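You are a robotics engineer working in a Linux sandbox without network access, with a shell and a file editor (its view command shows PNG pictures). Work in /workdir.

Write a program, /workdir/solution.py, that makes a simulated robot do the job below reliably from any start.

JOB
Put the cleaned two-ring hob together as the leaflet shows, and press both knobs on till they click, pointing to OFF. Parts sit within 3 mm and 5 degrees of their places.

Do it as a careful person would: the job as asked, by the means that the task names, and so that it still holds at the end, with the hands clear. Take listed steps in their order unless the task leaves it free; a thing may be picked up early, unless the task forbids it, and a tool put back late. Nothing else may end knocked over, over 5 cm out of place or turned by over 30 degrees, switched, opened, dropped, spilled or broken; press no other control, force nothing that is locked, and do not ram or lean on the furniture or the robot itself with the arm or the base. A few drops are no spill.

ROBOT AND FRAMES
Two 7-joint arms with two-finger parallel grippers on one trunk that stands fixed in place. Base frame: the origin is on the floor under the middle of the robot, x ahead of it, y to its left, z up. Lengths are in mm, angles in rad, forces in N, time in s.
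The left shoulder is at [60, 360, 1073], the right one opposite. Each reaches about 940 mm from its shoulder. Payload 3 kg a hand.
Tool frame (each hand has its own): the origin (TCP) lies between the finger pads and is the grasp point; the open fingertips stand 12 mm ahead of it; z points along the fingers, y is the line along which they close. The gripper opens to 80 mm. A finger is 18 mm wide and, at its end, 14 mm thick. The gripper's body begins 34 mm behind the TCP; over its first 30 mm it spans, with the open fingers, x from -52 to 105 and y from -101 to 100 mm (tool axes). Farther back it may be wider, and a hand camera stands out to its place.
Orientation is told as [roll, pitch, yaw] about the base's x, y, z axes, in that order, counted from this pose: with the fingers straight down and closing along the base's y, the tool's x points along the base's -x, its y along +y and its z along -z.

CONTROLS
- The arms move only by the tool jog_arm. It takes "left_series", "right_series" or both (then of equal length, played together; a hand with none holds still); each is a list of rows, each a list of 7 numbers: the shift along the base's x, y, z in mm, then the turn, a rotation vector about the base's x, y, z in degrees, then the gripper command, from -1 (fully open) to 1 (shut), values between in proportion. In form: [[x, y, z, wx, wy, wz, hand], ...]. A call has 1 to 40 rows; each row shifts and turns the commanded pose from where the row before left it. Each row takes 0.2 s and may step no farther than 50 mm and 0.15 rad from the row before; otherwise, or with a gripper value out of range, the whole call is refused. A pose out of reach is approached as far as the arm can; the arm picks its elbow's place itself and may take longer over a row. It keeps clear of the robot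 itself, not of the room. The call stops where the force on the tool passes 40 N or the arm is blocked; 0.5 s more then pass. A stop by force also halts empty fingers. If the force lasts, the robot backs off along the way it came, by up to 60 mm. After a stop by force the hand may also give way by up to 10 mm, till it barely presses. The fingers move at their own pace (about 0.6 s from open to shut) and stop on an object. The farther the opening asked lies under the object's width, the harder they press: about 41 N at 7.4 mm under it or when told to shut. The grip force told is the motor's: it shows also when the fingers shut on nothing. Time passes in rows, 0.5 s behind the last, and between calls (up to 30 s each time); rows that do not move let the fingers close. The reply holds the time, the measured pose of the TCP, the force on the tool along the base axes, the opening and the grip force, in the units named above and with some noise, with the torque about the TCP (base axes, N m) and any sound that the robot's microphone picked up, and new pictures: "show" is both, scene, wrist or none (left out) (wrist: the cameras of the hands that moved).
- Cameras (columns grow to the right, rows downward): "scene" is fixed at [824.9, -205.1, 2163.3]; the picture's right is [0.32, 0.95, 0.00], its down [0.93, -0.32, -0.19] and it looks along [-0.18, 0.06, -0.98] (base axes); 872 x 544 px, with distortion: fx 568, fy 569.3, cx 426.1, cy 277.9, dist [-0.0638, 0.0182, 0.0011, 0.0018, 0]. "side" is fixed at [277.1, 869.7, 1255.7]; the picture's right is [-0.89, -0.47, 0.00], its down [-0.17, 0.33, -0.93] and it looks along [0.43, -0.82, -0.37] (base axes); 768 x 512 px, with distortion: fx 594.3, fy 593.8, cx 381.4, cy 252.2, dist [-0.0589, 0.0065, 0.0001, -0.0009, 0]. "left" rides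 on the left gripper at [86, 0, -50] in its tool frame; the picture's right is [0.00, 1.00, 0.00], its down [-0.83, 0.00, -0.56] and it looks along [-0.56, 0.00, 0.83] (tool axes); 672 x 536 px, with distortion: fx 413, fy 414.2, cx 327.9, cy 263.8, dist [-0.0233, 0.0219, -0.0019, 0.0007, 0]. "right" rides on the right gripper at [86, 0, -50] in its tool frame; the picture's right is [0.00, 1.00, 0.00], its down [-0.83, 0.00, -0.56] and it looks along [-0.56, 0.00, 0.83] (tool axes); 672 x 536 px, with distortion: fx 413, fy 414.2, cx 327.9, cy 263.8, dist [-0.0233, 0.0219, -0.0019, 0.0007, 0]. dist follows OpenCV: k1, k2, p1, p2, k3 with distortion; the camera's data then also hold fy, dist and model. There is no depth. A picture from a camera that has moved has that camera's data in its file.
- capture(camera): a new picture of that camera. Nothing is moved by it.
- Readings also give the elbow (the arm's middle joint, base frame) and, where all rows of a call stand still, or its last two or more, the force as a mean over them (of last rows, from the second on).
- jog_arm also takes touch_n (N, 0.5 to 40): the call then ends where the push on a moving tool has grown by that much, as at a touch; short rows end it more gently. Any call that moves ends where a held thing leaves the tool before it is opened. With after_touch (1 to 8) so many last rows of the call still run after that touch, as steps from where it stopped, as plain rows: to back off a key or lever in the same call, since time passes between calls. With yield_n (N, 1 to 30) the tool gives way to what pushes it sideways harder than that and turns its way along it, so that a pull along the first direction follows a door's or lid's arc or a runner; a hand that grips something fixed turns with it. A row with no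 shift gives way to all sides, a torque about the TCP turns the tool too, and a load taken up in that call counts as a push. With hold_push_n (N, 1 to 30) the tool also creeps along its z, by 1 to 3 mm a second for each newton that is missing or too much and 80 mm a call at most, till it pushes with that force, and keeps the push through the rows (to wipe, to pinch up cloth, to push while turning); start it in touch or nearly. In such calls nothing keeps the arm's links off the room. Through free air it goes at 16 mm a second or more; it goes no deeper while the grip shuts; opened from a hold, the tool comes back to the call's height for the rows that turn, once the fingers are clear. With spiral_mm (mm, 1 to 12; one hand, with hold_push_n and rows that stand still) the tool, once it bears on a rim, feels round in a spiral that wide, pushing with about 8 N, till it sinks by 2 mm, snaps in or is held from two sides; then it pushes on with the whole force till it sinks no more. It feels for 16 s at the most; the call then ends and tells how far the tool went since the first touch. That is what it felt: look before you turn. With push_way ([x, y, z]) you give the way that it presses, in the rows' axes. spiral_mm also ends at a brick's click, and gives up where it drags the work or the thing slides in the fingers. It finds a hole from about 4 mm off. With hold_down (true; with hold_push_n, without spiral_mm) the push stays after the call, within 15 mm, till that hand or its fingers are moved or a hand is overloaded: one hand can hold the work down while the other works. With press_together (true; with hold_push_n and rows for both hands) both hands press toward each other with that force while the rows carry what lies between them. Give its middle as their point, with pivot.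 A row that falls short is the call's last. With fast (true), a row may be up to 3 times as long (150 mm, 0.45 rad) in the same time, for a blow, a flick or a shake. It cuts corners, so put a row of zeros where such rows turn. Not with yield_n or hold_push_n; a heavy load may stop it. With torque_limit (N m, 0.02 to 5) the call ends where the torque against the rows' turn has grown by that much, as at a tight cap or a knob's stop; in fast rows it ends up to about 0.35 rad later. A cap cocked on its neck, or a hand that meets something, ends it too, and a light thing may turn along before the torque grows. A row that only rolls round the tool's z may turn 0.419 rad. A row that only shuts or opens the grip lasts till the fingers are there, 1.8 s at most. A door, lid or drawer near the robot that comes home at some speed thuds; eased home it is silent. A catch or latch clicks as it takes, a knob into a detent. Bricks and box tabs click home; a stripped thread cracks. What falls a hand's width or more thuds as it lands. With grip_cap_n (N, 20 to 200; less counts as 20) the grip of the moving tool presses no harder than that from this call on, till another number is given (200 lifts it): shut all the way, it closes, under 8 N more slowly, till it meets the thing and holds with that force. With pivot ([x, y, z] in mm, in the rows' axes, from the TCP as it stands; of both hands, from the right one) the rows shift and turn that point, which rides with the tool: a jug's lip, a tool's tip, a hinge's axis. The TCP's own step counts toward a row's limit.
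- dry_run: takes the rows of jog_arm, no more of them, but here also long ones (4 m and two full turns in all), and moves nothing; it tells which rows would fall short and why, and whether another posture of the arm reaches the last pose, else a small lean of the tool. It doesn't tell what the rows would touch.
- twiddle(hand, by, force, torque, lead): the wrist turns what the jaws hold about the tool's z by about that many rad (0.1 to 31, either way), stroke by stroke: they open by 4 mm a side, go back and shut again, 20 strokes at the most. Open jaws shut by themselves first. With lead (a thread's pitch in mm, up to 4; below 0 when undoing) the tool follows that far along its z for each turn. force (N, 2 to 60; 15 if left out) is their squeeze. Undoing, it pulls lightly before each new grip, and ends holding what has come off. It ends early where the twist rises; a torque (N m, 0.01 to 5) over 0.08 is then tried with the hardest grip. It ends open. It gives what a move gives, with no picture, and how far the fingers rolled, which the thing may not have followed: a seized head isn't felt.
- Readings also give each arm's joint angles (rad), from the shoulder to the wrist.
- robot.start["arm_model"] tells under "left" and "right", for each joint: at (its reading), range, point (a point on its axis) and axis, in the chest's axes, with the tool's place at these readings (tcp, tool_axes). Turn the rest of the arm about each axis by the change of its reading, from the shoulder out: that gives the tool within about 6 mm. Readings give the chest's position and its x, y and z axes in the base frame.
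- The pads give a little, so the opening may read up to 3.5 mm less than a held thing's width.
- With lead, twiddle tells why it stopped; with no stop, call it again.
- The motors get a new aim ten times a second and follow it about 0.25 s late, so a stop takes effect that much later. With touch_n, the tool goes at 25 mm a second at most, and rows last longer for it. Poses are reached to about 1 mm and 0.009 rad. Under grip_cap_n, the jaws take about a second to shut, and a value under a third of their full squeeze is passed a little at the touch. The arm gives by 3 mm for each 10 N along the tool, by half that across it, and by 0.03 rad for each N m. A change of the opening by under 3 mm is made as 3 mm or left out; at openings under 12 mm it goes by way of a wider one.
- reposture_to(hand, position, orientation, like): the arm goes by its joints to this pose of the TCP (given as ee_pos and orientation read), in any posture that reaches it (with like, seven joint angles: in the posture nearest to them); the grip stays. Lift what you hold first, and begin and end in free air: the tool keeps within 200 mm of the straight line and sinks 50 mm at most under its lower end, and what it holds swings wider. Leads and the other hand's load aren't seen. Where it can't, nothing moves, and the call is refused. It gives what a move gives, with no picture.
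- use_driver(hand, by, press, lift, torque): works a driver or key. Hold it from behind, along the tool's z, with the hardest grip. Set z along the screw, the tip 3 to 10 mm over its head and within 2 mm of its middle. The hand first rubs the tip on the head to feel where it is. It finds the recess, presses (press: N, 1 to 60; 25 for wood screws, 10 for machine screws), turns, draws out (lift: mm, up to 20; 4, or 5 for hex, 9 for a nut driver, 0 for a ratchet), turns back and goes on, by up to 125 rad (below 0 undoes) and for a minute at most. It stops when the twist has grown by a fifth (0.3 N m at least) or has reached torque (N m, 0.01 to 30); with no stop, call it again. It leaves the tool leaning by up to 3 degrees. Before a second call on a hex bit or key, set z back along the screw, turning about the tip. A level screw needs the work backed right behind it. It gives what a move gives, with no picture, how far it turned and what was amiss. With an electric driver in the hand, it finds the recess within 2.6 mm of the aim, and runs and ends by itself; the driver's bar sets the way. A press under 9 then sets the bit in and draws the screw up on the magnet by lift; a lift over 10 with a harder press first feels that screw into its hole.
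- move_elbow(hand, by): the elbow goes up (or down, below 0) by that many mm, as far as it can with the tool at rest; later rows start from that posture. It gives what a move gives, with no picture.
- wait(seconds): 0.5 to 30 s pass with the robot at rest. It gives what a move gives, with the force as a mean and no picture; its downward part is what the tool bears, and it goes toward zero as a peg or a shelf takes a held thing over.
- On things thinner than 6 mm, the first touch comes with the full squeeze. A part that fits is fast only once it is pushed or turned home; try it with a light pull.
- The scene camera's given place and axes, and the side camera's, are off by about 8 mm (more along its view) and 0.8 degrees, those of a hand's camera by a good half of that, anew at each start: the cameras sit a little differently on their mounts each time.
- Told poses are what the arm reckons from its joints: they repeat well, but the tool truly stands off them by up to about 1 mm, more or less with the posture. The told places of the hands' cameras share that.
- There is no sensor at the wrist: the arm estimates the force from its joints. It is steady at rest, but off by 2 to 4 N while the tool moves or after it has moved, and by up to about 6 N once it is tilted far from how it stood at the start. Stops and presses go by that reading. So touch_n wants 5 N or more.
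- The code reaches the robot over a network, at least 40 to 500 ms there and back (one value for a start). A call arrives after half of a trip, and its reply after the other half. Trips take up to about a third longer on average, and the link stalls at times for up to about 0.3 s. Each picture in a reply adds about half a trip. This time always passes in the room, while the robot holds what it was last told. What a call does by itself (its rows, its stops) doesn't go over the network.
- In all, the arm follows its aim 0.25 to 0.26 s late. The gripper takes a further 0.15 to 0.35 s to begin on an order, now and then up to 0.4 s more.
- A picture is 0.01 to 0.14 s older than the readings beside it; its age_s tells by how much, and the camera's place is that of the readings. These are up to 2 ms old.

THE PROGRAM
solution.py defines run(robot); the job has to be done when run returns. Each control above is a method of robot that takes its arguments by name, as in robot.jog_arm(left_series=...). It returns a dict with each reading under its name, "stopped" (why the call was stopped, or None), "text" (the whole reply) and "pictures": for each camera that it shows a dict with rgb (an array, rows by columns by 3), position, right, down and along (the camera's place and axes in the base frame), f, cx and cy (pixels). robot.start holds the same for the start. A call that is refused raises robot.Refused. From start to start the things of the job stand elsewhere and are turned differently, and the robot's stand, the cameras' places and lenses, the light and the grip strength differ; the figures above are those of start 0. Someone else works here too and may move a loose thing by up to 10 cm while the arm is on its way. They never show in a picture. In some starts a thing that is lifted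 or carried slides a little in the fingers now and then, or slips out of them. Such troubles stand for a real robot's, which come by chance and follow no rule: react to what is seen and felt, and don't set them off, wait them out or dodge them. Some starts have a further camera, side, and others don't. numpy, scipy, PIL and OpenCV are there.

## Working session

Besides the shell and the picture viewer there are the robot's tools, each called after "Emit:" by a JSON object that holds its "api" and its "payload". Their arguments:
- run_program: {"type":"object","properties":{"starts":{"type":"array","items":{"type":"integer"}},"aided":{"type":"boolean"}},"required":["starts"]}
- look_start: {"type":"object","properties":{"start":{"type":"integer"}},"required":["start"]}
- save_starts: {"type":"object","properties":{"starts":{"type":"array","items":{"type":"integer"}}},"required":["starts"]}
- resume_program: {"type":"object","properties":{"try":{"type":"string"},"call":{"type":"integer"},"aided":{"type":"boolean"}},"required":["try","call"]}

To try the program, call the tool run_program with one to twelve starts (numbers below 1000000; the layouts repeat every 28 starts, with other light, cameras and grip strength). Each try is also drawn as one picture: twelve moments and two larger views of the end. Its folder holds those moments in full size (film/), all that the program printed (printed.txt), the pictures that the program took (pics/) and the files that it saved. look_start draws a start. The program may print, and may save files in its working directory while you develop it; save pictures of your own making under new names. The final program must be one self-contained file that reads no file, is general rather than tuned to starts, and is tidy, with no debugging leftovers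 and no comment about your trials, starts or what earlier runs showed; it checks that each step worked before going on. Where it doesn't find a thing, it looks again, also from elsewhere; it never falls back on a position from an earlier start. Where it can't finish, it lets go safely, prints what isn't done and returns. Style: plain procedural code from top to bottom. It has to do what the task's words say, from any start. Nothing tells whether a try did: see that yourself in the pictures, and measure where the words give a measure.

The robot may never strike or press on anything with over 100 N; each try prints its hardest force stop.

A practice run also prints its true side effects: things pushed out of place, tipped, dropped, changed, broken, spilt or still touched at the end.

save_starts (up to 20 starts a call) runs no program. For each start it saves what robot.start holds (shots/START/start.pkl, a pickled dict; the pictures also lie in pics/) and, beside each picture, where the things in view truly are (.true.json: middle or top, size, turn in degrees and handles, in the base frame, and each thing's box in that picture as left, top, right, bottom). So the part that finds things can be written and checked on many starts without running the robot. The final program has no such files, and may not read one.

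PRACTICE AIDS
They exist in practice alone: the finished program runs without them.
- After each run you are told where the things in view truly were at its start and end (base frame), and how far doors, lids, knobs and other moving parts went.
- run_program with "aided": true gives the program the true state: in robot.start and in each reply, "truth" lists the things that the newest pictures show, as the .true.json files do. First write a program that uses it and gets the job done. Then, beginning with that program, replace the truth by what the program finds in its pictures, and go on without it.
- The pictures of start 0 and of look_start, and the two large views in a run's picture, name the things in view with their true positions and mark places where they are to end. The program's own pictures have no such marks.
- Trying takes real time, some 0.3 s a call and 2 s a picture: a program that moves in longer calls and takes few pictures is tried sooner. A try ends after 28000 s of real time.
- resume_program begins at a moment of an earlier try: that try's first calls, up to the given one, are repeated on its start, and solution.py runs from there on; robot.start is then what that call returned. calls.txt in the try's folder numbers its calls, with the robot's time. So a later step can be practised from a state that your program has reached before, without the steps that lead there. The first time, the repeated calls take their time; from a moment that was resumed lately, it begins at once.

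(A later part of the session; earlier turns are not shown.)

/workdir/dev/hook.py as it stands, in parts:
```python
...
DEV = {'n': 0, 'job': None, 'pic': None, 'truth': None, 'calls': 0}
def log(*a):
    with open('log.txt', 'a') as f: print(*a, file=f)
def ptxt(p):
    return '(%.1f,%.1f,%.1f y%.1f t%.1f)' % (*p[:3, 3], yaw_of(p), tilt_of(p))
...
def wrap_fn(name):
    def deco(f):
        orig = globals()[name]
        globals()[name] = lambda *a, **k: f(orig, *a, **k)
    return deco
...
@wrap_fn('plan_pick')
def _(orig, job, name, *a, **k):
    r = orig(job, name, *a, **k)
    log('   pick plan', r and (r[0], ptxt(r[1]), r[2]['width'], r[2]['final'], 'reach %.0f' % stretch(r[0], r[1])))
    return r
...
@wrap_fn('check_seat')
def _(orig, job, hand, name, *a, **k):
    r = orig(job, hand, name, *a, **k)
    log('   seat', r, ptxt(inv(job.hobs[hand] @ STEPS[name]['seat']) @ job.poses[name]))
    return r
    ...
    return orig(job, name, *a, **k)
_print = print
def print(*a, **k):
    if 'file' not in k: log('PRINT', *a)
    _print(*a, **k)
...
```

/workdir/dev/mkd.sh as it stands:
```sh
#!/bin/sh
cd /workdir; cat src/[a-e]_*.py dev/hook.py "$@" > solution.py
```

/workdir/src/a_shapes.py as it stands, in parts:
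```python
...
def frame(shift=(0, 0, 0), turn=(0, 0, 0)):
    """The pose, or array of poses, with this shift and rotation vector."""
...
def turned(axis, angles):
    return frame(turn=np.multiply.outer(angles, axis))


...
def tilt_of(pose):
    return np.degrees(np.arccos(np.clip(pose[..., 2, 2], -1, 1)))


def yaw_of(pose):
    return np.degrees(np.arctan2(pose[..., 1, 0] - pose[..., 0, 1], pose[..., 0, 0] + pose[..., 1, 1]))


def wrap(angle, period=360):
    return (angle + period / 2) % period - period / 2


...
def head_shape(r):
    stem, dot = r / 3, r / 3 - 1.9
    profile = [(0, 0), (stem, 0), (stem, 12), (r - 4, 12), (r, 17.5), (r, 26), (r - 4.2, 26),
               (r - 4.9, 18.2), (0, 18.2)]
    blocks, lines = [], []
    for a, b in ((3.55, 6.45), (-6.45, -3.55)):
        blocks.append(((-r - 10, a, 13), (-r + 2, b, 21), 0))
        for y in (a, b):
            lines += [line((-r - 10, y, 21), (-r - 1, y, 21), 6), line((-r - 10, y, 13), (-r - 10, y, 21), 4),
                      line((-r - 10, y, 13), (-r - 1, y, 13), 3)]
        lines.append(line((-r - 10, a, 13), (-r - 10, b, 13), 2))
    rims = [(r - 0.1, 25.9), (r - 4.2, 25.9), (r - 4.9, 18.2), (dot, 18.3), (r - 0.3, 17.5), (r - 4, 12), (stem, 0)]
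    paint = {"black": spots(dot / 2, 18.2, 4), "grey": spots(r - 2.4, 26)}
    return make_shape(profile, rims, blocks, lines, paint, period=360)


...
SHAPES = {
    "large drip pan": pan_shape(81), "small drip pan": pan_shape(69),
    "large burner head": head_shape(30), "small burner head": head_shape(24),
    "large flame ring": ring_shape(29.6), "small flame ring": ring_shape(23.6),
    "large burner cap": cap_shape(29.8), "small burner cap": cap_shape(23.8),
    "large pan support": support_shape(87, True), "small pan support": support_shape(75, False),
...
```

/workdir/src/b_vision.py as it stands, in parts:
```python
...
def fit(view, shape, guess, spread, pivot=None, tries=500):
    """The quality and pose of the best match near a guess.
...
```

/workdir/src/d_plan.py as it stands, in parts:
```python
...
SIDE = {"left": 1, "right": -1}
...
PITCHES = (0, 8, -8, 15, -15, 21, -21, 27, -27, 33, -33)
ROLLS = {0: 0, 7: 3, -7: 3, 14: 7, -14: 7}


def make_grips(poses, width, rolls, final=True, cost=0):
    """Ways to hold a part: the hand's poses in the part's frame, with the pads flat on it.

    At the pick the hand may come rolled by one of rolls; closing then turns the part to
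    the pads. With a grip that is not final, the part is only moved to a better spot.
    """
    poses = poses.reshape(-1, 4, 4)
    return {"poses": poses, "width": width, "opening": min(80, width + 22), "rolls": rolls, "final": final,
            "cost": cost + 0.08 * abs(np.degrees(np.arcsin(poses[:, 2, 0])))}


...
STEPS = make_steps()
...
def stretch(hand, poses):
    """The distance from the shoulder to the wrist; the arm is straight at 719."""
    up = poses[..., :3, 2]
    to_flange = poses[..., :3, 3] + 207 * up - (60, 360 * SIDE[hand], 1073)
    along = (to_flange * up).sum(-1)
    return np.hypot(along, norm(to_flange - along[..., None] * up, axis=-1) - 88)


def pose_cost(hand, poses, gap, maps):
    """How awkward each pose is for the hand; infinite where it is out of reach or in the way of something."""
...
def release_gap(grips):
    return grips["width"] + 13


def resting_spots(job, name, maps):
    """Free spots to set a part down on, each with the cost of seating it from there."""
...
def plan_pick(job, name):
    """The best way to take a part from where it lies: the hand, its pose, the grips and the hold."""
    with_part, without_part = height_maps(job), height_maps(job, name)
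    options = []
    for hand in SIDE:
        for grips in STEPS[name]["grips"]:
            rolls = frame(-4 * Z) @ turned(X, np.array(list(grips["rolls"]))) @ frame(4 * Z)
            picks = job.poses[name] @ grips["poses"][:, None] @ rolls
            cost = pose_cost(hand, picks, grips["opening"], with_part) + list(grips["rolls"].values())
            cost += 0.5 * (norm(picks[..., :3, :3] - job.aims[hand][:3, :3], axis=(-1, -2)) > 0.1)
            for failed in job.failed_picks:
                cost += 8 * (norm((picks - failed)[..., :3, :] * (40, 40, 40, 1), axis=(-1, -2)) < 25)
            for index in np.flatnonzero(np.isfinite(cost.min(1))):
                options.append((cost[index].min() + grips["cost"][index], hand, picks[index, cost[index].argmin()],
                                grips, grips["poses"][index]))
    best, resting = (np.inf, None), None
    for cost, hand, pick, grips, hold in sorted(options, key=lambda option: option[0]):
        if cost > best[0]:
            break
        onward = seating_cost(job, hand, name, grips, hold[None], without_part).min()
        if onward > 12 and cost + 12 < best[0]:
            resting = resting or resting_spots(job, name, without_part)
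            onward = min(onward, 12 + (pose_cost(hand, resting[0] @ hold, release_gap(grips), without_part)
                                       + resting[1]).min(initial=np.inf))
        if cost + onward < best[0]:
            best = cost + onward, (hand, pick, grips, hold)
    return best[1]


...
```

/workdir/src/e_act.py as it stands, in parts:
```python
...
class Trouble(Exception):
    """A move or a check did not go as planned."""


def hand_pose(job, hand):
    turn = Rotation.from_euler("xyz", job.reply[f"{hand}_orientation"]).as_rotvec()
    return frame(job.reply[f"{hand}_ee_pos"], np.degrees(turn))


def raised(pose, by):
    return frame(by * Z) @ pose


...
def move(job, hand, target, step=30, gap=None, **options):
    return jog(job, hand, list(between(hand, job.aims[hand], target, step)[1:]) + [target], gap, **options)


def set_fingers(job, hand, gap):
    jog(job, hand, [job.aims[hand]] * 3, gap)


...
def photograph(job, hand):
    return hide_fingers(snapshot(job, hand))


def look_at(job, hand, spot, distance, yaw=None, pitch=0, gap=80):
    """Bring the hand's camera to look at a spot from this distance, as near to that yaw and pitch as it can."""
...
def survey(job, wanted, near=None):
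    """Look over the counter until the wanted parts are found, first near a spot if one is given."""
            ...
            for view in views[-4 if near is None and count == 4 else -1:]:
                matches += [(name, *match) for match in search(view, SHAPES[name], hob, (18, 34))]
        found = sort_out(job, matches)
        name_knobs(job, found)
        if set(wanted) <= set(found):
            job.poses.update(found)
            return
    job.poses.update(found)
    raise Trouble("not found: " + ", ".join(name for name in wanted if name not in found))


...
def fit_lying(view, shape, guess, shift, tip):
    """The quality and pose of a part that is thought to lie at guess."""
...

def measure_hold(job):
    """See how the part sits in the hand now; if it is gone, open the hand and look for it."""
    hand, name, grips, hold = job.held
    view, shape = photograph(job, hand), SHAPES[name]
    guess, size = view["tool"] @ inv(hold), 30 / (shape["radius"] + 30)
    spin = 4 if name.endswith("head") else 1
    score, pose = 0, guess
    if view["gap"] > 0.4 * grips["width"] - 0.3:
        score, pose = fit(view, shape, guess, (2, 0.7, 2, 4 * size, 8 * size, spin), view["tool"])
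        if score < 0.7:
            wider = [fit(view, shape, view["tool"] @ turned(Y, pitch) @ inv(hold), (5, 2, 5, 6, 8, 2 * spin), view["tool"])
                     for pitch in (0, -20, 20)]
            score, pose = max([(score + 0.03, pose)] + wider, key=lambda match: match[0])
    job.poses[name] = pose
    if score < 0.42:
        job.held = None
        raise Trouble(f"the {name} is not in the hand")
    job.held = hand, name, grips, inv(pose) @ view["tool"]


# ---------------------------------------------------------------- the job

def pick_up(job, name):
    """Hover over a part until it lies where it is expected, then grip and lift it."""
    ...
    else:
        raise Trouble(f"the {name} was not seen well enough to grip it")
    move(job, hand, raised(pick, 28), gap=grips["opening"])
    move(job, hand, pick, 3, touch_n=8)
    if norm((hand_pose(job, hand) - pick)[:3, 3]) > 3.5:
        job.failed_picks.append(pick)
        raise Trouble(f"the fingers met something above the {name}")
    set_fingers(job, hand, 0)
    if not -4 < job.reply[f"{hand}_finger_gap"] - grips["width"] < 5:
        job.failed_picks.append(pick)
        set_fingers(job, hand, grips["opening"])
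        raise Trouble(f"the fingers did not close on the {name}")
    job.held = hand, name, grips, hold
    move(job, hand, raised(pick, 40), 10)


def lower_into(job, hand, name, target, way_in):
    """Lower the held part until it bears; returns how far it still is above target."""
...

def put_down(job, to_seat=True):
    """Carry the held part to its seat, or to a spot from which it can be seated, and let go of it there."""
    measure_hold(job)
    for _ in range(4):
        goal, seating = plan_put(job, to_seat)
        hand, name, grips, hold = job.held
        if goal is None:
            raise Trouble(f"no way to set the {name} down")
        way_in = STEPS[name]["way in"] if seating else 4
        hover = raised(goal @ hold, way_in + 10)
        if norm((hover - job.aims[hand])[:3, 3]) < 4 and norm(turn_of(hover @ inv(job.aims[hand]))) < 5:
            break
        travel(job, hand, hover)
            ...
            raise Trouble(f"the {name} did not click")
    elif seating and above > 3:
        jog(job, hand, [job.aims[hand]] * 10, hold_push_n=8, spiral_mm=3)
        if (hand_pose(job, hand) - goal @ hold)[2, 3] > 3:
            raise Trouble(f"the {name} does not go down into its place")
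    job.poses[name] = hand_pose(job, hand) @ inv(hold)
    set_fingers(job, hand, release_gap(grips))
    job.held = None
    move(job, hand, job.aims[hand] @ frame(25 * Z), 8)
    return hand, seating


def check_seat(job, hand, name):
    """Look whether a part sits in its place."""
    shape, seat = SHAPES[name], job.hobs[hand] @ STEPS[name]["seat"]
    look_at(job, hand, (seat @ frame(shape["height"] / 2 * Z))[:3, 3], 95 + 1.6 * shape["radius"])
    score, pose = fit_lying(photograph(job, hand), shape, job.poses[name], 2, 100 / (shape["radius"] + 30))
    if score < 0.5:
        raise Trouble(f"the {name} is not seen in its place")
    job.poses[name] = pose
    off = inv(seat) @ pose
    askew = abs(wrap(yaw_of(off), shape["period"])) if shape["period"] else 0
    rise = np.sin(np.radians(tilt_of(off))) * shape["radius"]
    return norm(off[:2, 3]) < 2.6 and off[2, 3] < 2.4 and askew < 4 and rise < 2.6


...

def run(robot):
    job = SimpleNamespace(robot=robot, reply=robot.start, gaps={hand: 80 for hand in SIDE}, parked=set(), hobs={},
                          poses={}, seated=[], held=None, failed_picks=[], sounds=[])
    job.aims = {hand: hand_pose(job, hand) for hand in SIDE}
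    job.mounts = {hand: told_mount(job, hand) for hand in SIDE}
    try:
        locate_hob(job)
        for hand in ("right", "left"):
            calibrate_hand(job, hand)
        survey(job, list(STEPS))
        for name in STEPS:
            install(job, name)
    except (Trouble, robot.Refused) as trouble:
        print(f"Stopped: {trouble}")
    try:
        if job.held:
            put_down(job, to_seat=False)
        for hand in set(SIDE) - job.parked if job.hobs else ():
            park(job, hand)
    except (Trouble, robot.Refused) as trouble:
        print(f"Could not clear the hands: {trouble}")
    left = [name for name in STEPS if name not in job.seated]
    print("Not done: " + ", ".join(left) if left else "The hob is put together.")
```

View /tmp/a.png

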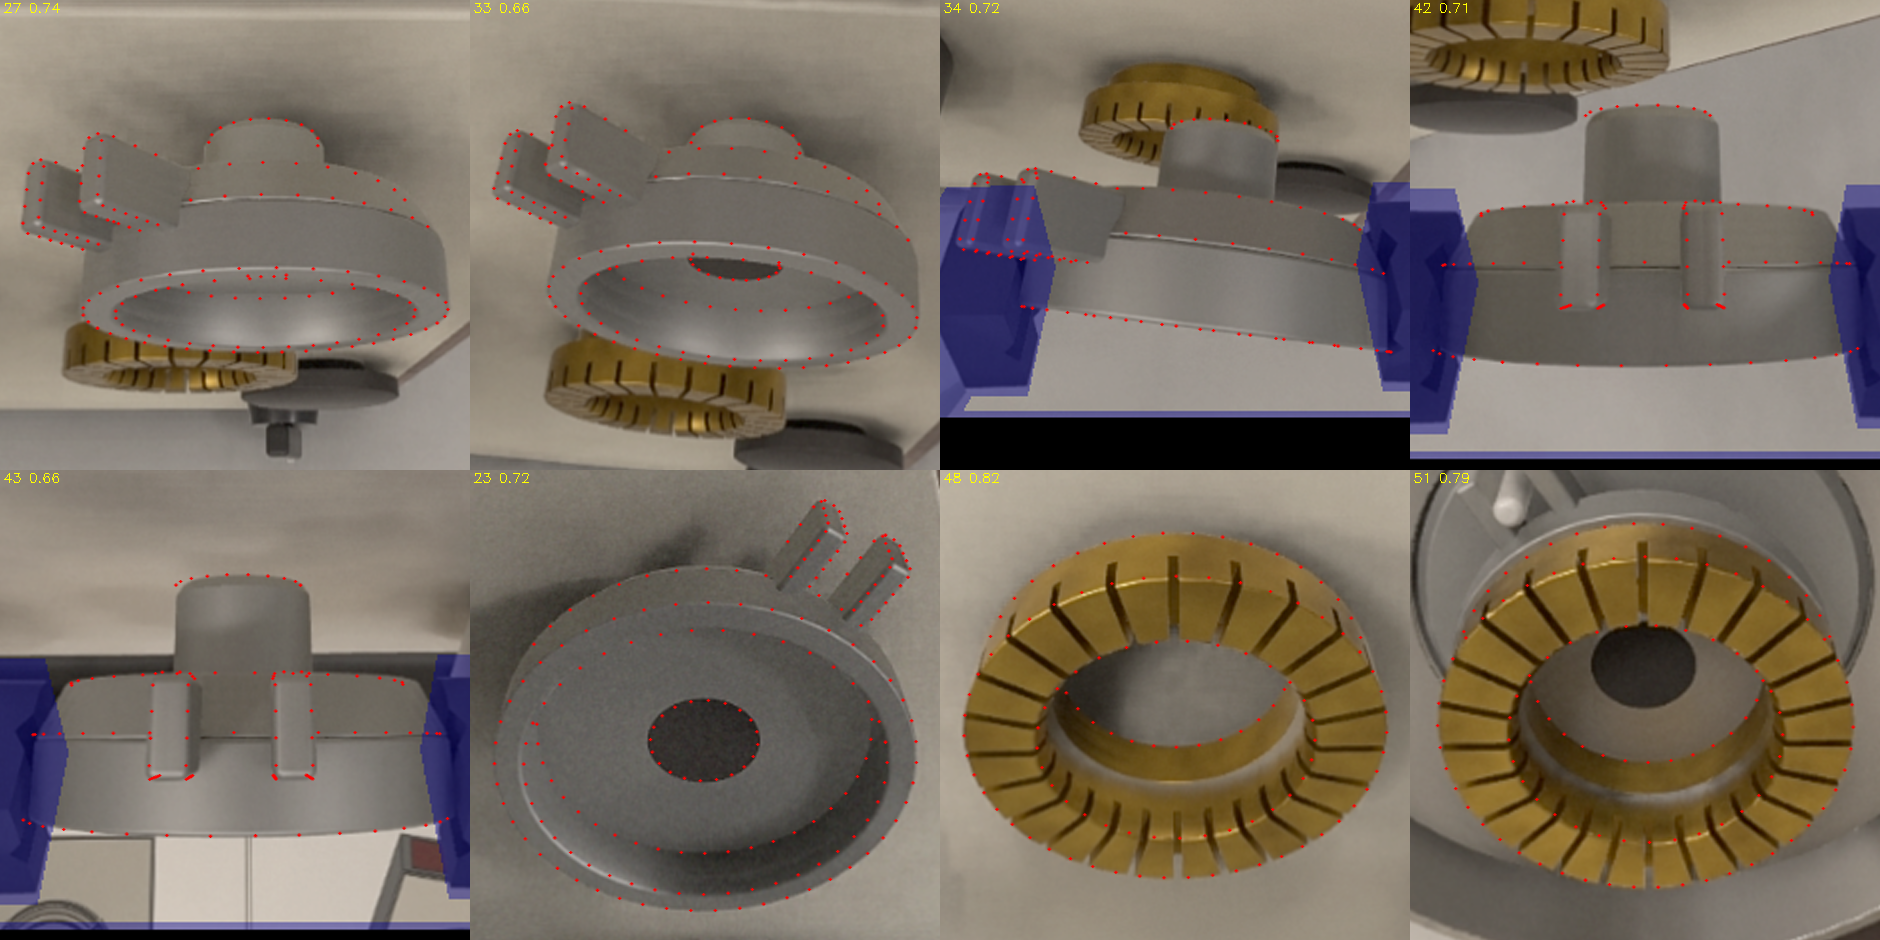

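```bash
cd /workdir && export OMP_NUM_THREADS=1 && python3 - <<'EOF'
s=open('src/a_shapes.py').read()
s=s.replace("stem, dot = r / 3, r / 3 - 1.9","stem, dot = r / 3 - 0.6, r / 3 - 1.9")
open('src/a_shapes.py','w').write(s)
s=open('src/d_plan.py').read()
s=s.replace("cost + 0.08 * abs(np.degrees","cost + 0.15 * abs(np.degrees")
s=s.replace('''        if onward > 12 and cost + 12 < best[0]:
            resting = resting or resting_spots(job, name, without_part)
            onward = min(onward, 12 + (pose_cost(hand, resting[0] @ hold, release_gap(grips), without_part)
                                       + resting[1]).min(initial=np.inf))''','''        if onward > REGRIP and cost + REGRIP < best[0]:
            resting = resting or resting_spots(job, name, without_part)
            onward = min(onward, REGRIP + (pose_cost(hand, resting[0] @ hold, release_gap(grips), without_part)
                                           + resting[1]).min(initial=np.inf))''')
s=s.replace("ROLLS = {0: 0, 7: 3, -7: 3, 14: 7, -14: 7}\n","ROLLS = {0: 0, 7: 3, -7: 3, 14: 7, -14: 7}\nREGRIP = 6\n")
open('src/d_plan.py','w').write(s)

s=open('src/e_act.py').read()
s=s.replace('''    """A move or a check did not go as planned."""
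''','''    """A move or a check did not go as planned."""


class Lost(Trouble):
    """A part is not where it was thought to be."""
''')
old=s[s.index('def measure_hold'):s.index('# ---------------------------------------------------------------- the job')]
new='''def is_gripped(job, hand, grips):
    gap = job.reply[f"{hand}_finger_gap"]
    return max(0.6, grips["width"] - 5) < gap < grips["width"] + 5


def measure_hold(job, other_holds=()):
    """See how the part sits in the hand now."""
    hand, name, grips, hold = job.held
    view, shape = photograph(job, hand), SHAPES[name]
    tool, size, spin = view["tool"], 30 / (shape["radius"] + 30), 4 if name.endswith("head") else 1
    job.poses[name] = tool @ inv(hold)
    if view["gap"] < 0.6:
        job.held = None
        raise Lost(f"the {name} has slipped out of the hand")
    matches = [fit(view, shape, tool @ inv(guess), (2, 0.7, 2, 4 * size, 8 * size, spin), tool)
               for guess in (hold, *other_holds)]
    if max(score for score, _ in matches) < 0.62:
        for pitch in (0, -20, 20):
            score, pose = fit(view, shape, tool @ turned(Y, pitch) @ inv(hold), (5, 2, 5, 6, 8, 2 * spin), tool)
            matches.append((score - 0.03, pose))
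    score, pose = max(matches, key=lambda match: match[0])
    if score > 0.4:
        job.poses[name] = pose
        job.held = hand, name, grips, inv(pose) @ tool


'''
s=s.replace(old,new)
s=s.replace('''    if not -4 < job.reply[f"{hand}_finger_gap"] - grips["width"] < 5:
''','''    if not is_gripped(job, hand, grips):
''')
s=s.replace('''    job.held = hand, name, grips, hold
    move(job, hand, raised(pick, 40), 10)
''','''    job.held = hand, name, grips, hold
    as_it_lay = inv(job.poses[name]) @ hand_pose(job, hand)
    move(job, hand, raised(pick, 40), 10)
    measure_hold(job, [as_it_lay])
''')
s=s.replace('''    measure_hold(job)
    for _ in range(4):
''','''    for _ in range(4):
''')
s=s.replace('''    move(job, hand, job.aims[hand] @ frame(25 * Z), 8)
    return hand, seating
''','''    move(job, hand, job.aims[hand] @ frame(25 * Z), 8)
''')
old=s[s.index('def check_seat'):s.index('def run(robot)')]
new='''def check_seat(job, name):
    """Look whether a part sits in its place."""
    shape, spot = SHAPES[name], (job.poses[name] @ frame(SHAPES[name]["height"] / 2 * Z))[:3, 3]
    hand = min(SIDE, key=lambda hand: stretch(hand, frame(spot)) + 150 * (hand in job.parked))
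    for turn in (0, 50, -100):
        look_at(job, hand, spot, 95 + 1.6 * shape["radius"], yaw_of(job.aims[hand]) + turn)
        score, pose = fit_lying(photograph(job, hand), shape, job.poses[name], 2, 100 / (shape["radius"] + 30))
        if score > 0.55:
            break
    else:
        raise Lost(f"the {name} is not seen in its place")
    job.poses[name] = pose
    off = inv(job.hobs[hand] @ STEPS[name]["seat"]) @ pose
    askew = abs(wrap(yaw_of(off), shape["period"])) if shape["period"] else 0
    rise = np.sin(np.radians(tilt_of(off))) * shape["radius"]
    return norm(off[:2, 3]) < 2.6 and off[2, 3] < 2.8 and askew < 4 and rise < 2.6


def back_off(job):
    for hand in set(SIDE) - job.parked:
        if not job.held and job.reply[f"{hand}_finger_gap"] < 12:
            set_fingers(job, hand, 15)
        move(job, hand, raised(job.aims[hand], 25), 10)


def install(job, name):
    """Get one part into its place, trying anew where something goes wrong."""
    lost, failures = False, 0
    for _ in range(16):
        try:
            if lost:
                survey(job, [name], job.poses[name][:3, 3])
                lost = False
            if job.held:
                measure_hold(job)
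            else:
                at_seat = norm((job.poses[name] - job.hobs["right"] @ STEPS[name]["seat"])[:3, 3]) < 8
                if at_seat and check_seat(job, name):
                    job.seated.append(name)
                    return
                pick_up(job, name)
            put_down(job, to_seat=failures < 2)
            failures = 0
        except Trouble as trouble:
            print(f"{name}: {trouble}")
            back_off(job)
            lost, failures = isinstance(trouble, Lost), failures + 1 if job.held else 0
    raise Trouble(f"the {name} could not be put in its place")


'''
s=s.replace(old,new)
s=s.replace('raise Trouble("not found: "','raise Lost("not found: "')
s=s.replace("def put_down(job, to_seat=True):","def put_down(job, to_seat):")
open('src/e_act.py','w').write(s)

s=open('dev/hook.py').read()
s=s.replace('''def _(orig, job, hand, name, *a, **k):
    r = orig(job, hand, name, *a, **k)
    log('   seat', r, ptxt(inv(job.hobs[hand] @''','''def _(orig, job, name, *a, **k):
    r = orig(job, name, *a, **k)
    log('   seat', r, ptxt(inv(job.hobs[DEV['hand']] @''')
s=s.replace('''_print = print''','''@wrap_fn('jog')
def _(orig, job, hand, poses, *a, **k):
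    r = orig(job, hand, poses, *a, **k)
    if not r and not k.get('touch_n') and not k.get('hold_push_n'):
        log('      SHORT #%d' % DEV['calls'], hand, 'goal', ptxt(poses[-1]), 'now', ptxt(hand_pose(job, hand)), 'q', job.reply[hand + '_joint angles'], 'elbow', job.reply[hand + '_elbow'],
            'reach %.0f' % max(stretch(hand, p) for p in poses), [l for l in job.reply['text'].splitlines() if not l.startswith(('left_', 'right_', 'time', 'chest', 'truth'))][:4])
    return r
_print = print''')
open('dev/hook.py','w').write(s)
EOF
dev/mkd.sh; python3 -c "import solution"
```

```text
(no output)
```

Emit:
{"api": "run_program", "payload": {"starts": [2,5,8,22,13,27], "aided": true}}

```text
start 2: the program ran to its end; ended at 761 s after 315 calls; force stops 0; side effects: none; picture: runs/012_start2/film.png
truly, at the start (base frame, mm): large drip pan middle [851.0, 305.0, 832.0], turned -90.0 degrees; large burner head middle [597.0, -598.0, 836.0], turned -50.0 degrees; large flame ring middle [691.0, 455.0, 832.0], turned -90.0 degrees; large burner cap middle [789.0, 500.0, 830.0], turned -172.0 degrees; large pan support middle [654.0, 300.0, 861.0], turned -90.0 degrees; small drip pan middle [831.0, -455.0, 832.0], turned -90.0 degrees; small burner head middle [585.0, 471.0, 836.0], turned -49.0 degrees; small flame ring middle [691.0, -580.0, 832.0], turned -90.0 degrees; small burner cap middle [726.0, -655.0, 830.0], turned -90.0 degrees; small pan support middle [644.0, -450.0, 856.0], turned -90.0 degrees; wok ring middle [873.0, -624.0, 835.0], turned 53.0 degrees; two-ring hob knob middle [901.0, 492.0, 837.0], turned -72.0 degrees; two-ring hob knob middle [608.0, -741.0, 834.0], turned 84.0 degrees; leaflet middle [898.0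, -80.0, 1090.0], turned -90.0 degrees; two-ring hob middle [701.0, -90.0, 875.0], turned -90.0 degrees
truly, at the end (base frame, mm): large drip pan middle [730.0, 50.0, 907.0], turned -149.0 degrees; large burner head middle [725.0, 50.0, 917.0], turned -90.0 degrees; large flame ring middle [730.0, 49.0, 931.0], turned -90.0 degrees; large burner cap middle [729.0, 50.0, 942.0], turned -172.0 degrees; large pan support middle [729.0, 50.0, 936.0], turned -90.0 degrees; small drip pan middle [729.0, -216.0, 907.0], turned -45.0 degrees; small burner head middle [725.0, -215.0, 917.0], turned -90.0 degrees; small flame ring middle [731.0, -215.0, 931.0], turned -90.0 degrees; small burner cap middle [731.0, -214.0, 942.0], turned -90.0 degrees; small pan support middle [730.0, -215.0, 931.0], turned -90.0 degrees; wok ring middle [729.0, 49.0, 976.0], turned 53.0 degrees; two-ring hob knob middle [601.0, -40.0, 915.0], turned -90.0 degrees; two-ring hob knob middle [601.0, -120.0, 915.0], turned -90.0 degrees; drying mat middle [750.0, 370.0, 821.0], turned -90.0 degrees; drying mat middle [750.0, -535.0, 821.0], turned -90.0 degrees
truly, parts that move: top left dish cupboard drawer slides from 0 (shut) to 308 (open) mm: 0 at the start, 0 to 0 on the way, 0 at the end; top right dish cupboard drawer slides from 0 (shut) to 308 (open) mm: 0 at the start, 0 to 0 on the way, 0 at the end; left dish cupboard door turns from 0 (shut) to 108 (open) degrees: 0 at the start, 0 to 0 on the way, 0 at the end
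The hob is put together.

start 5: the program ran to its end; ended at 2324 s after 480 calls; force stops 0; side effects: none; picture: runs/012_start5/film.png
truly, at the start (base frame, mm): large drip pan middle [842.0, 303.0, 832.0], turned -92.0 degrees; large burner head middle [549.0, -626.0, 837.0], turned 14.0 degrees; large flame ring middle [688.0, 460.0, 832.0], turned -92.0 degrees; large burner cap middle [783.0, 456.0, 830.0], turned -92.0 degrees; large pan support middle [645.0, 307.0, 861.0], turned -92.0 degrees; small drip pan middle [831.0, -455.0, 832.0], turned -90.0 degrees; small burner head middle [590.0, 488.0, 836.0], turned 57.0 degrees; small flame ring middle [650.0, -787.0, 829.0], turned -165.0 degrees; small burner cap middle [715.0, -710.0, 829.0], turned 17.0 degrees; small pan support middle [644.0, -450.0, 856.0], turned -90.0 degrees; wok ring middle [866.0, -721.0, 834.0], turned 26.0 degrees; two-ring hob knob middle [913.0, 523.0, 837.0], turned -158.0 degrees; two-ring hob knob middle [705.0, -605.0, 837.0], turned 139.0 degrees; leaflet middle [898.0, -80.0, 1090.0], turned -90.0 degrees; two-ring hob middle [701.0, -90.0, 875.0], turned -90.0 degrees; drying mat middle [744.0, 373.0, 821.0], turned -92.0 degrees
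truly, at the end (base frame, mm): large drip pan middle [729.0, 49.0, 907.0], turned -107.0 degrees; large burner head middle [549.0, -626.0, 837.0], turned 14.0 degrees; large flame ring middle [688.0, 460.0, 832.0], turned -92.0 degrees; large burner cap middle [783.0, 456.0, 830.0], turned -92.0 degrees; large pan support middle [645.0, 307.0, 861.0], turned -92.0 degrees; small drip pan middle [729.0, -214.0, 907.0], turned -88.0 degrees; small burner head middle [590.0, 488.0, 836.0], turned 57.0 degrees; small flame ring middle [650.0, -787.0, 829.0], turned -165.0 degrees; small burner cap middle [715.0, -710.0, 829.0], turned 16.0 degrees; small pan support middle [644.0, -449.0, 856.0], turned -90.0 degrees; wok ring middle [866.0, -721.0, 834.0], turned 26.0 degrees; two-ring hob knob middle [913.0, 523.0, 837.0], turned -158.0 degrees; two-ring hob knob middle [705.0, -604.0, 837.0], turned 139.0 degrees; drying mat middle [744.0, 373.0, 821.0], turned -92.0 degrees; drying mat middle [750.0, -534.0, 821.0], turned -90.0 degrees
truly, parts that move: top left dish cupboard drawer slides from 0 (shut) to 308 (open) mm: 0 at the start, 0 to 0 on the way, 0 at the end; top right dish cupboard drawer slides from 0 (shut) to 308 (open) mm: 0 at the start, 0 to 0 on the way, 0 at the end
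large burner head: the large burner head was not seen well enough to grip it
large burner head: the large burner head was not seen well enough to grip it
large burner head: the large burner head was not seen well enough to grip it
large burner head: the large burner head was not seen well enough to grip it
large burner head: the large burner head was not seen well enough to grip it
large burner head: the large burner head was not seen well enough to grip it
large burner head: the large burner head was not seen well enough to grip it
large burner head: the large burner head was not seen well enough to grip it
large burner head: the large burner head was not seen well enough to grip it
large burner head: the large burner head was not seen well enough to grip it
large burner head: the large burner head was not seen well enough to grip it
large burner head: the large burner head was not seen well enough to grip it
large burner head: the large burner head was not seen well enough to grip it
large burner head: the large burner head was not seen well enough to grip it
large burner head: the large burner head was not seen well enough to grip it
large burner head: the large burner head was not seen well enough to grip it
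Stopped: the large burner head could not be put in its place
Not done: large burner head, small burner head, large flame ring, small flame ring, large burner cap, small burner cap, large pan support, small pan support, wok ring, left knob, right knob

start 8: the program ran to its end; ended at 171 s after 81 calls; force stops 0; side effects: twin large pan is still touched; picture: runs/012_start8/film.png
truly, at the start (base frame, mm): large drip pan middle [852.0, 302.0, 832.0], turned -91.0 degrees; large burner head middle [574.0, -613.0, 836.0], turned 95.0 degrees; large flame ring middle [694.0, 454.0, 832.0], turned -91.0 degrees; large burner cap middle [843.0, 501.0, 830.0], turned 76.0 degrees; large pan support middle [655.0, 299.0, 861.0], turned -91.0 degrees; small drip pan middle [814.0, -446.0, 832.0], turned 90.0 degrees; small burner head middle [600.0, 447.0, 836.0], turned -51.0 degrees; small flame ring middle [894.0, -599.0, 832.0], turned 170.0 degrees; small burner cap middle [598.0, -698.0, 830.0], turned 2.0 degrees; small pan support middle [644.0, -450.0, 856.0], turned -90.0 degrees; wok ring middle [851.0, -725.0, 834.0], turned 85.0 degrees; two-ring hob knob middle [929.0, 521.0, 837.0], turned 17.0 degrees; two-ring hob knob middle [711.0, -746.0, 834.0], turned 47.0 degrees; two-ring hob middle [701.0, -90.0, 875.0], turned -90.0 degrees; leaflet middle [898.0, -80.0, 1090.0], turned -90.0 degrees; drying mat middle [752.0, 368.0, 821.0], turned -91.0 degrees
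truly, at the end (base frame, mm): large drip pan middle [848.0, 305.0, 1232.0], turned -92.0 degrees; large burner head middle [574.0, -613.0, 836.0], turned 95.0 degrees; large flame ring middle [694.0, 454.0, 832.0], turned -91.0 degrees; large burner cap middle [843.0, 501.0, 830.0], turned 76.0 degrees; large pan support middle [655.0, 299.0, 861.0], turned -91.0 degrees; small drip pan middle [814.0, -446.0, 832.0], turned 90.0 degrees; small burner head middle [600.0, 447.0, 836.0], turned -51.0 degrees; small flame ring middle [894.0, -599.0, 832.0], turned 170.0 degrees; small burner cap middle [598.0, -698.0, 830.0], turned 2.0 degrees; small pan support middle [644.0, -450.0, 856.0], turned -90.0 degrees; wok ring middle [851.0, -725.0, 834.0], turned 85.0 degrees; two-ring hob knob middle [929.0, 521.0, 837.0], turned 17.0 degrees; two-ring hob knob middle [711.0, -746.0, 834.0], turned 47.0 degrees; drying mat middle [750.0, -535.0, 821.0], turned -90.0 degrees; drying mat middle [752.0, 368.0, 821.0], turned -91.0 degrees
truly, parts that move: top left dish cupboard drawer slides from 0 (shut) to 308 (open) mm: 0 at the start, 0 to 0 on the way, 0 at the end; top right dish cupboard drawer slides from 0 (shut) to 308 (open) mm: 0 at the start, 0 to 0 on the way, 0 at the end
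large drip pan: no way to set the large drip pan down
large drip pan: no way to set the large drip pan down
large drip pan: no way to set the large drip pan down
large drip pan: no way to set the large drip pan down
large drip pan: no way to set the large drip pan down
large drip pan: no way to set the large drip pan down
large drip pan: no way to set the large drip pan down
large drip pan: no way to set the large drip pan down
large drip pan: no way to set the large drip pan down
large drip pan: no way to set the large drip pan down
large drip pan: no way to set the large drip pan down
large drip pan: no way to set the large drip pan down
large drip pan: no way to set the large drip pan down
large drip pan: no way to set the large drip pan down
large drip pan: no way to set the large drip pan down
large drip pan: no way to set the large drip pan down
Stopped: the large drip pan could not be put in its place
Could not clear the hands: no way to set the large drip pan down
Not done: large drip pan, small drip pan, large burner head, small burner head, large flame ring, small flame ring, large burner cap, small burner cap, large pan support, small pan support, wok ring, left knob, right knob

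start 22: the program ran to its end; ended at 1096 s after 299 calls; force stops 0; side effects: none; picture: runs/012_start22/film.png
truly, at the start (base frame, mm): large drip pan middle [851.0, 305.0, 832.0], turned -90.0 degrees; large burner head middle [867.0, -751.0, 833.0], turned -16.0 degrees; large flame ring middle [691.0, 455.0, 832.0], turned -90.0 degrees; large burner cap middle [914.0, 485.0, 830.0], turned 101.0 degrees; large pan support middle [654.0, 300.0, 861.0], turned -90.0 degrees; small drip pan middle [831.0, -455.0, 832.0], turned -90.0 degrees; small burner head middle [578.0, 476.0, 836.0], turned -77.0 degrees; small flame ring middle [555.0, -588.0, 832.0], turned -2.0 degrees; small burner cap middle [728.0, -584.0, 830.0], turned 49.0 degrees; small pan support middle [644.0, -450.0, 856.0], turned -90.0 degrees; wok ring middle [861.0, -615.0, 835.0], turned 0.0 degrees; two-ring hob knob middle [794.0, 524.0, 837.0], turned -158.0 degrees; two-ring hob knob middle [704.0, -793.0, 834.0], turned 143.0 degrees; two-ring hob middle [701.0, -90.0, 875.0], turned -90.0 degrees; leaflet middle [898.0, -80.0, 1090.0], turned -90.0 degrees; drying mat middle [750.0, 370.0, 821.0], turned -90.0 degrees
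truly, at the end (base frame, mm): large drip pan middle [730.0, 48.0, 907.0], turned -121.0 degrees; large burner head middle [867.0, -751.0, 833.0], turned -16.0 degrees; large flame ring middle [691.0, 455.0, 832.0], turned -90.0 degrees; large burner cap middle [914.0, 484.0, 830.0], turned 101.0 degrees; large pan support middle [654.0, 300.0, 861.0], turned -90.0 degrees; small drip pan middle [730.0, -215.0, 907.0], turned -46.0 degrees; small burner head middle [579.0, 476.0, 836.0], turned -77.0 degrees; small flame ring middle [555.0, -588.0, 832.0], turned -2.0 degrees; small burner cap middle [728.0, -584.0, 830.0], turned 48.0 degrees; small pan support middle [644.0, -450.0, 856.0], turned -90.0 degrees; wok ring middle [861.0, -615.0, 835.0], turned 0.0 degrees; two-ring hob knob middle [795.0, 523.0, 837.0], turned -158.0 degrees; two-ring hob knob middle [704.0, -793.0, 834.0], turned 143.0 degrees; drying mat middle [750.0, 369.0, 821.0], turned -90.0 degrees; drying mat middle [750.0, -535.0, 821.0], turned -90.0 degrees
truly, parts that move: top left dish cupboard drawer slides from 0 (shut) to 308 (open) mm: 0 at the start, 0 to 0 on the way, 0 at the end; top right dish cupboard drawer slides from 0 (shut) to 308 (open) mm: 0 at the start, 0 to 0 on the way, 0 at the end
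large burner head: the large burner head was not seen well enough to grip it
large burner head: the large burner head was not seen well enough to grip it
large burner head: the large burner head was not seen well enough to grip it
large burner head: the large burner head was not seen well enough to grip it
large burner head: the large burner head was not seen well enough to grip it
large burner head: the large burner head was not seen well enough to grip it
large burner head: the large burner head was not seen well enough to grip it
large burner head: the large burner head was not seen well enough to grip it
large burner head: the large burner head was not seen well enough to grip it
large burner head: no way to grip the large burner head
large burner head: no way to grip the large burner head
large burner head: no way to grip the large burner head
large burner head: no way to grip the large burner head
large burner head: no way to grip the large burner head
large burner head: no way to grip the large burner head
large burner head: no way to grip the large burner head
Stopped: the large burner head could not be put in its place
Not done: large burner head, small burner head, large flame ring, small flame ring, large burner cap, small burner cap, large pan support, small pan support, wok ring, left knob, right knob

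start 13: the program ran to its end; ended at 607 s after 276 calls; force stops 0; side effects: none; picture: runs/012_start13/film.png
truly, at the start (base frame, mm): large drip pan middle [851.0, 305.0, 832.0], turned -90.0 degrees; large burner head middle [613.0, -787.0, 833.0], turned 7.0 degrees; large flame ring middle [691.0, 455.0, 832.0], turned -90.0 degrees; large burner cap middle [786.0, 455.0, 830.0], turned -90.0 degrees; large pan support middle [654.0, 300.0, 861.0], turned -90.0 degrees; small drip pan middle [831.0, -455.0, 832.0], turned -90.0 degrees; small burner head middle [562.0, 493.0, 836.0], turned -180.0 degrees; small flame ring middle [705.0, -615.0, 832.0], turned 81.0 degrees; small burner cap middle [723.0, -695.0, 830.0], turned -49.0 degrees; small pan support middle [644.0, -450.0, 856.0], turned -90.0 degrees; wok ring middle [849.0, -704.0, 835.0], turned 11.0 degrees; two-ring hob knob middle [618.0, 479.0, 837.0], turned -179.0 degrees; two-ring hob knob middle [572.0, -706.0, 837.0], turned -160.0 degrees; leaflet middle [898.0, -80.0, 1090.0], turned -90.0 degrees; two-ring hob middle [701.0, -90.0, 875.0], turned -90.0 degrees; drying mat middle [750.0, 370.0, 821.0], turned -90.0 degrees
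truly, at the end (base frame, mm): large drip pan middle [730.0, 49.0, 907.0], turned -121.0 degrees; large burner head middle [725.0, 49.0, 917.0], turned -89.0 degrees; large flame ring middle [730.0, 49.0, 931.0], turned -90.0 degrees; large burner cap middle [730.0, 50.0, 942.0], turned -90.0 degrees; large pan support middle [729.0, 50.0, 936.0], turned -90.0 degrees; small drip pan middle [730.0, -215.0, 907.0], turned -88.0 degrees; small burner head middle [725.0, -216.0, 917.0], turned -89.0 degrees; small flame ring middle [730.0, -216.0, 931.0], turned 82.0 degrees; small burner cap middle [729.0, -216.0, 942.0], turned -49.0 degrees; small pan support middle [730.0, -214.0, 931.0], turned -90.0 degrees; wok ring middle [728.0, 48.0, 976.0], turned 11.0 degrees; two-ring hob knob middle [601.0, -40.0, 915.0], turned -90.0 degrees; two-ring hob knob middle [601.0, -120.0, 915.0], turned -90.0 degrees; drying mat middle [750.0, 370.0, 821.0], turned -90.0 degrees; drying mat middle [750.0, -535.0, 821.0], turned -90.0 degrees
truly, parts that move: top left dish cupboard drawer slides from 0 (shut) to 308 (open) mm: 0 at the start, 0 to 0 on the way, 0 at the end; top right dish cupboard drawer slides from 0 (shut) to 308 (open) mm: 0 at the start, 0 to 0 on the way, 0 at the end; right dish cupboard door turns from 0 (shut) to 108 (open) degrees: 0 at the start, 0 to 0 on the way, 0 at the end; left dish cupboard door turns from 0 (shut) to 108 (open) degrees: 0 at the start, 0 to 0 on the way, 0 at the end
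The hob is put together.

start 27: the program ran to its end; ended at 676 s after 291 calls; force stops 0; side effects: none; picture: runs/012_start27/film.png
truly, at the start (base frame, mm): large drip pan middle [845.0, 309.0, 832.0], turned -88.0 degrees; large burner head middle [698.0, -765.0, 833.0], turned 66.0 degrees; large flame ring middle [738.0, 471.0, 832.0], turned 108.0 degrees; large burner cap middle [893.0, 510.0, 830.0], turned -162.0 degrees; large pan support middle [648.0, 298.0, 861.0], turned -88.0 degrees; small drip pan middle [860.0, -444.0, 832.0], turned 88.0 degrees; small burner head middle [628.0, 507.0, 836.0], turned -54.0 degrees; small flame ring middle [743.0, -612.0, 832.0], turned 13.0 degrees; small burner cap middle [609.0, -600.0, 830.0], turned -88.0 degrees; small pan support middle [644.0, -450.0, 856.0], turned -90.0 degrees; wok ring middle [861.0, -615.0, 835.0], turned 0.0 degrees; two-ring hob knob middle [876.0, 431.0, 837.0], turned -27.0 degrees; two-ring hob knob middle [677.0, -632.0, 837.0], turned 107.0 degrees; leaflet middle [898.0, -80.0, 1090.0], turned -90.0 degrees; two-ring hob middle [701.0, -90.0, 875.0], turned -90.0 degrees; drying mat middle [742.0, 371.0, 821.0], turned -88.0 degrees
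truly, at the end (base frame, mm): large drip pan middle [729.0, 49.0, 907.0], turned -119.0 degrees; large burner head middle [725.0, 51.0, 917.0], turned -91.0 degrees; large flame ring middle [731.0, 51.0, 931.0], turned 108.0 degrees; large burner cap middle [730.0, 50.0, 942.0], turned -162.0 degrees; large pan support middle [729.0, 49.0, 936.0], turned -90.0 degrees; small drip pan middle [730.0, -215.0, 907.0], turned 131.0 degrees; small burner head middle [725.0, -215.0, 917.0], turned -89.0 degrees; small flame ring middle [730.0, -215.0, 931.0], turned 13.0 degrees; small burner cap middle [730.0, -215.0, 942.0], turned -88.0 degrees; small pan support middle [729.0, -215.0, 931.0], turned -90.0 degrees; wok ring middle [728.0, 50.0, 976.0], turned 91.0 degrees; two-ring hob knob middle [601.0, -40.0, 915.0], turned -90.0 degrees; two-ring hob knob middle [601.0, -120.0, 915.0], turned -90.0 degrees; drying mat middle [742.0, 371.0, 821.0], turned -88.0 degrees; drying mat middle [750.0, -535.0, 821.0], turned -90.0 degrees
truly, parts that move: top left dish cupboard drawer slides from 0 (shut) to 308 (open) mm: 0 at the start, 0 to 0 on the way, 0 at the end; top right dish cupboard drawer slides from 0 (shut) to 308 (open) mm: 0 at the start, 0 to 0 on the way, 0 at the end; left dish cupboard door turns from 0 (shut) to 108 (open) degrees: 0 at the start, 0 to 0 on the way, 0 at the end
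The hob is put together.
```

```bash
cd /workdir; for s in 5 22; do echo "--- $s"; awk '/== large burner head/{f=1} f' runs/012_start$s/log.txt | head -22 | cut -c1-170; done; echo --- 8;  awk '/== large drip/{f=1} f' runs/012_start8/log.txt | head -12 | cut -c1-170; grep -h SHORT runs/012_start*/log.txt | cut -c1-420 | head
```

```text
--- 5
== large burner head call 79 t 218.1 cpu 53
   pick plan ('right', '(546.0,-621.4,846.4 y66.1 t4.7)', 60, True, 'reach 468')
   look v28 q0.22 (547.0,-620.7,822.6 y103.7 t8.4) moved [ 0.5 -1.3  1.1]  ERR [-1.2 -1.4 -2.2] dyaw -0 ttilt 34
  survey ['large burner head'] [ 546.5 -619.4  821.5]
  survey pics 29 29
      large burner head (550.4,-622.0,823.2 y97.7 t11.6)
   pick plan ('right', '(546.1,-620.5,847.7 y107.3 t6.9)', 60, True, 'reach 442')
   look v30 q0.43 (552.3,-618.2,819.3 y99.2 t25.2) moved [ 1.8  3.8 -4. ]  ERR [-1.5  2.8 -5.7] dyaw -5 ttilt 34
  survey ['large burner head'] [ 550.4 -622.   823.2]
  survey pics 31 31
      large burner head (550.0,-621.3,823.1 y100.1 t10.0)
   pick plan ('right', '(546.2,-621.0,847.8 y80.2 t3.1)', 60, True, 'reach 455')
   look v32 q0.28 (549.3,-621.2,822.8 y100.0 t14.8) moved [-0.7  0.2 -0.3]  ERR [-2.1  0.7 -1.1] dyaw -4 ttilt 34
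  survey ['large burner head'] [ 550.  -621.3  823.1]
  survey pics 33 33
      large burner head (550.3,-621.4,823.2 y101.1 t10.5)
   pick plan ('right', '(546.2,-621.6,847.8 y110.9 t4.3)', 60, True, 'reach 450')
   look v34 q0.34 (551.8,-620.3,821.1 y-5.3 t24.4) moved [ 1.5  1.1 -2. ]  ERR [-7.1  6.6 -6.1] dyaw -109 ttilt 34
  survey ['large burner head'] [ 550.3 -621.4  823.2]
  survey pics 35 35
      large burner head (550.3,-620.5,822.9 y101.8 t10.2)
   pick plan ('right', '(546.4,-621.0,847.6 y121.6 t4.6)', 60, True, 'reach 448')
--- 22
== large burner head call 68 t 177.1 cpu 50
   pick plan ('right', '(862.3,-749.7,844.5 y-15.5 t33.8)', 70, False, 'reach 713')
   look v23 q0.49 (868.0,-746.8,819.8 y69.5 t0.2) moved [ 0.4 -0.8 -0.9]  ERR [-0.7 -0.5 -0.2] dyaw -5 ttilt 0
  survey ['large burner head'] [ 867.6 -746.   820.7]
  survey pics 24 24
      large burner head (866.8,-746.7,820.6 y73.1 t0.9)
   pick plan ('right', '(861.4,-750.2,844.4 y-16.8 t33.9)', 70, False, 'reach 712')
   look v25 q0.51 (868.1,-746.9,820.1 y74.1 t0.1) moved [ 1.3 -0.2 -0.5]  ERR [-0.3 -0.8  0.1] dyaw 0 ttilt 0
  survey ['large burner head'] [ 866.8 -746.7  820.6]
  survey pics 26 26
      large burner head (867.9,-746.9,820.9 y72.1 t1.5)
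   pick plan ('right', '(862.1,-750.3,844.7 y-17.9 t34.5)', 70, False, 'reach 711')
   look v27 q0.53 (867.8,-746.9,820.1 y69.2 t0.1) moved [-0.1  0.  -0.8]  ERR [-1.  -0.6  0.1] dyaw -5 ttilt 0
  survey ['large burner head'] [ 867.9 -746.9  820.9]
  survey pics 28 28
      large burner head (867.7,-746.4,820.6 y72.3 t1.4)
   pick plan ('right', '(862.0,-749.8,844.4 y-17.7 t34.4)', 70, False, 'reach 711')
   look v29 q0.49 (868.2,-747.0,819.6 y73.8 t0.1) moved [ 0.5 -0.7 -1. ]  ERR [-0.2 -0.8 -0.4] dyaw -0 ttilt 0
  survey ['large burner head'] [ 867.7 -746.4  820.6]
  survey pics 30 30
      large burner head (866.1,-746.7,821.6 y58.1 t1.1)
   pick plan ('right', '(859.8,-748.7,845.3 y-32.0 t34.1)', 70, False, 'reach 709')
--- 8
== large drip pan call 42 t 114.3 cpu 49
   pick plan ('left', '(795.1,360.2,840.8 y45.0 t13.1)', 2, True, 'reach 617')
   look v19 q0.70 (851.8,302.6,822.2 y-0.0 t0.2) moved [-0.1 -0.6 -0.1]  ERR [-0.2  0.6 -1. ] dyaw 0 ttilt 0
   pick plan ('left', '(795.0,359.4,841.2 y45.0 t12.8)', 2, True, 'reach 618')
      #47 l {'touch_n': 8} [794.5 359.  840.7] F [-0.4, 1.6, 2.0] gap 24.1  []
   hold v20 q0.51 gap 2.6 (847.6,306.5,847.2 y-0.1 t11.7) change [-0.4  0.7  2. ] [-0.1 -0.9  0.1]  ERR [-0.2  0.2 -1.2] dyaw 0 ttilt 11
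PRINT large drip pan: no way to set the large drip pan down
   hold v21 q0.52 gap 2.6 (845.7,305.7,873.8 y-0.6 t10.9) change [-2.  -0.9  1.4] [-1.3  0.3 -0.7]  ERR [-2.1 -0.4  1.4] dyaw 0 ttilt 12
PRINT large drip pan: no way to set the large drip pan down
   hold v22 q0.50 gap 2.6 (845.0,306.1,899.4 y-0.8 t11.6) change [-0.8  0.6  0.3] [ 0.5  0.4 -0. ]  ERR [-1.7 -0.1  1.1] dyaw 0 ttilt 12
PRINT large drip pan: no way to set the large drip pan down
   hold v23 q0.52 gap 2.6 (845.4,306.2,924.6 y-0.6 t11.5) change [ 0.2 -0.1 -0.2] [-0. -0.  0.]  ERR [-2.3  0.   1.3] dyaw 0 ttilt 12
      SHORT #251 left goal (601.3,-39.8,951.5 y179.6 t2.0) now (599.6,-40.4,938.0 y179.6 t1.9) q [0.623, 0.496, 0.019, 1.733, -0.017, 0.88, -2.498] elbow [240.0, 229.1, 1312.0] reach 584 ["left joints allow a turn about the tool's z of: [1.222, -5.061]"]
      SHORT #296 right goal (614.6,-746.1,1159.3 y-0.1 t1.8) now (614.4,-745.7,1143.0 y-0.2 t1.8) q [-0.489, 0.408, -0.147, 1.323, 0.037, 1.438, -0.628] elbow [231.0, -465.0, 1331.0] reach 662 ["right joints allow a turn about the tool's z of: [2.793, -3.142]", 'the right wrist leant on something, up to 22 N', 'stops so far: 1', 'stopped in row 3 (right hand): the arm was blocked; the commanded pose is now the measur
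      SHORT #297 right goal (614.4,-745.7,1168.0 y-0.2 t1.8) now (614.3,-745.5,1142.9 y-0.1 t2.1) q [-0.49, 0.412, -0.147, 1.316, 0.037, 1.445, -0.628] elbow [232.1, -464.9, 1330.0] reach 666 ["right joints allow a turn about the tool's z of: [2.793, -3.142]", 'the right wrist leant on something, up to 15 N', 'stops so far: 2', 'stopped in row 2 (right hand): the arm was blocked (hand on something outside); the comma
      SHORT #298 right goal (614.3,-745.5,1167.9 y-0.1 t2.1) now (613.8,-745.3,1142.8 y-0.1 t2.5) q [-0.49, 0.417, -0.147, 1.306, 0.038, 1.461, -0.628] elbow [232.9, -466.1, 1329.0] reach 667 ["right joints allow a turn about the tool's z of: [2.793, -3.142]", 'the right wrist leant on something, up to 25 N', 'stops so far: 3', 'stopped in row 3 (right hand): the arm was blocked (hand on something outside); the comma
      SHORT #59 left goal (752.6,139.9,944.1 y-16.2 t26.3) now (752.5,138.1,940.2 y-15.9 t26.6) q [0.04, 0.705, 0.23, 1.429, 0.367, 1.042, -0.251] elbow [325.0, 330.9, 1261.0] reach 639 ["left joints allow a turn about the tool's z of: [3.84, -2.443]"]
      SHORT #81 left goal (794.5,359.3,1279.3 y44.9 t12.7) now (793.8,360.0,1256.6 y44.9 t12.7) q [-0.033, 0.763, -0.052, 0.485, 0.208, 1.744, 0.766] elbow [337.0, 373.1, 1244.9] reach 732 ['left hand out of reach, approached as far as the arm can: row 1 (row 1: the arm is stretched; short by 6.0 mm and 0.0 rad)', "left joints allow a turn about the tool's z of: [4.538, -1.222]"]
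```

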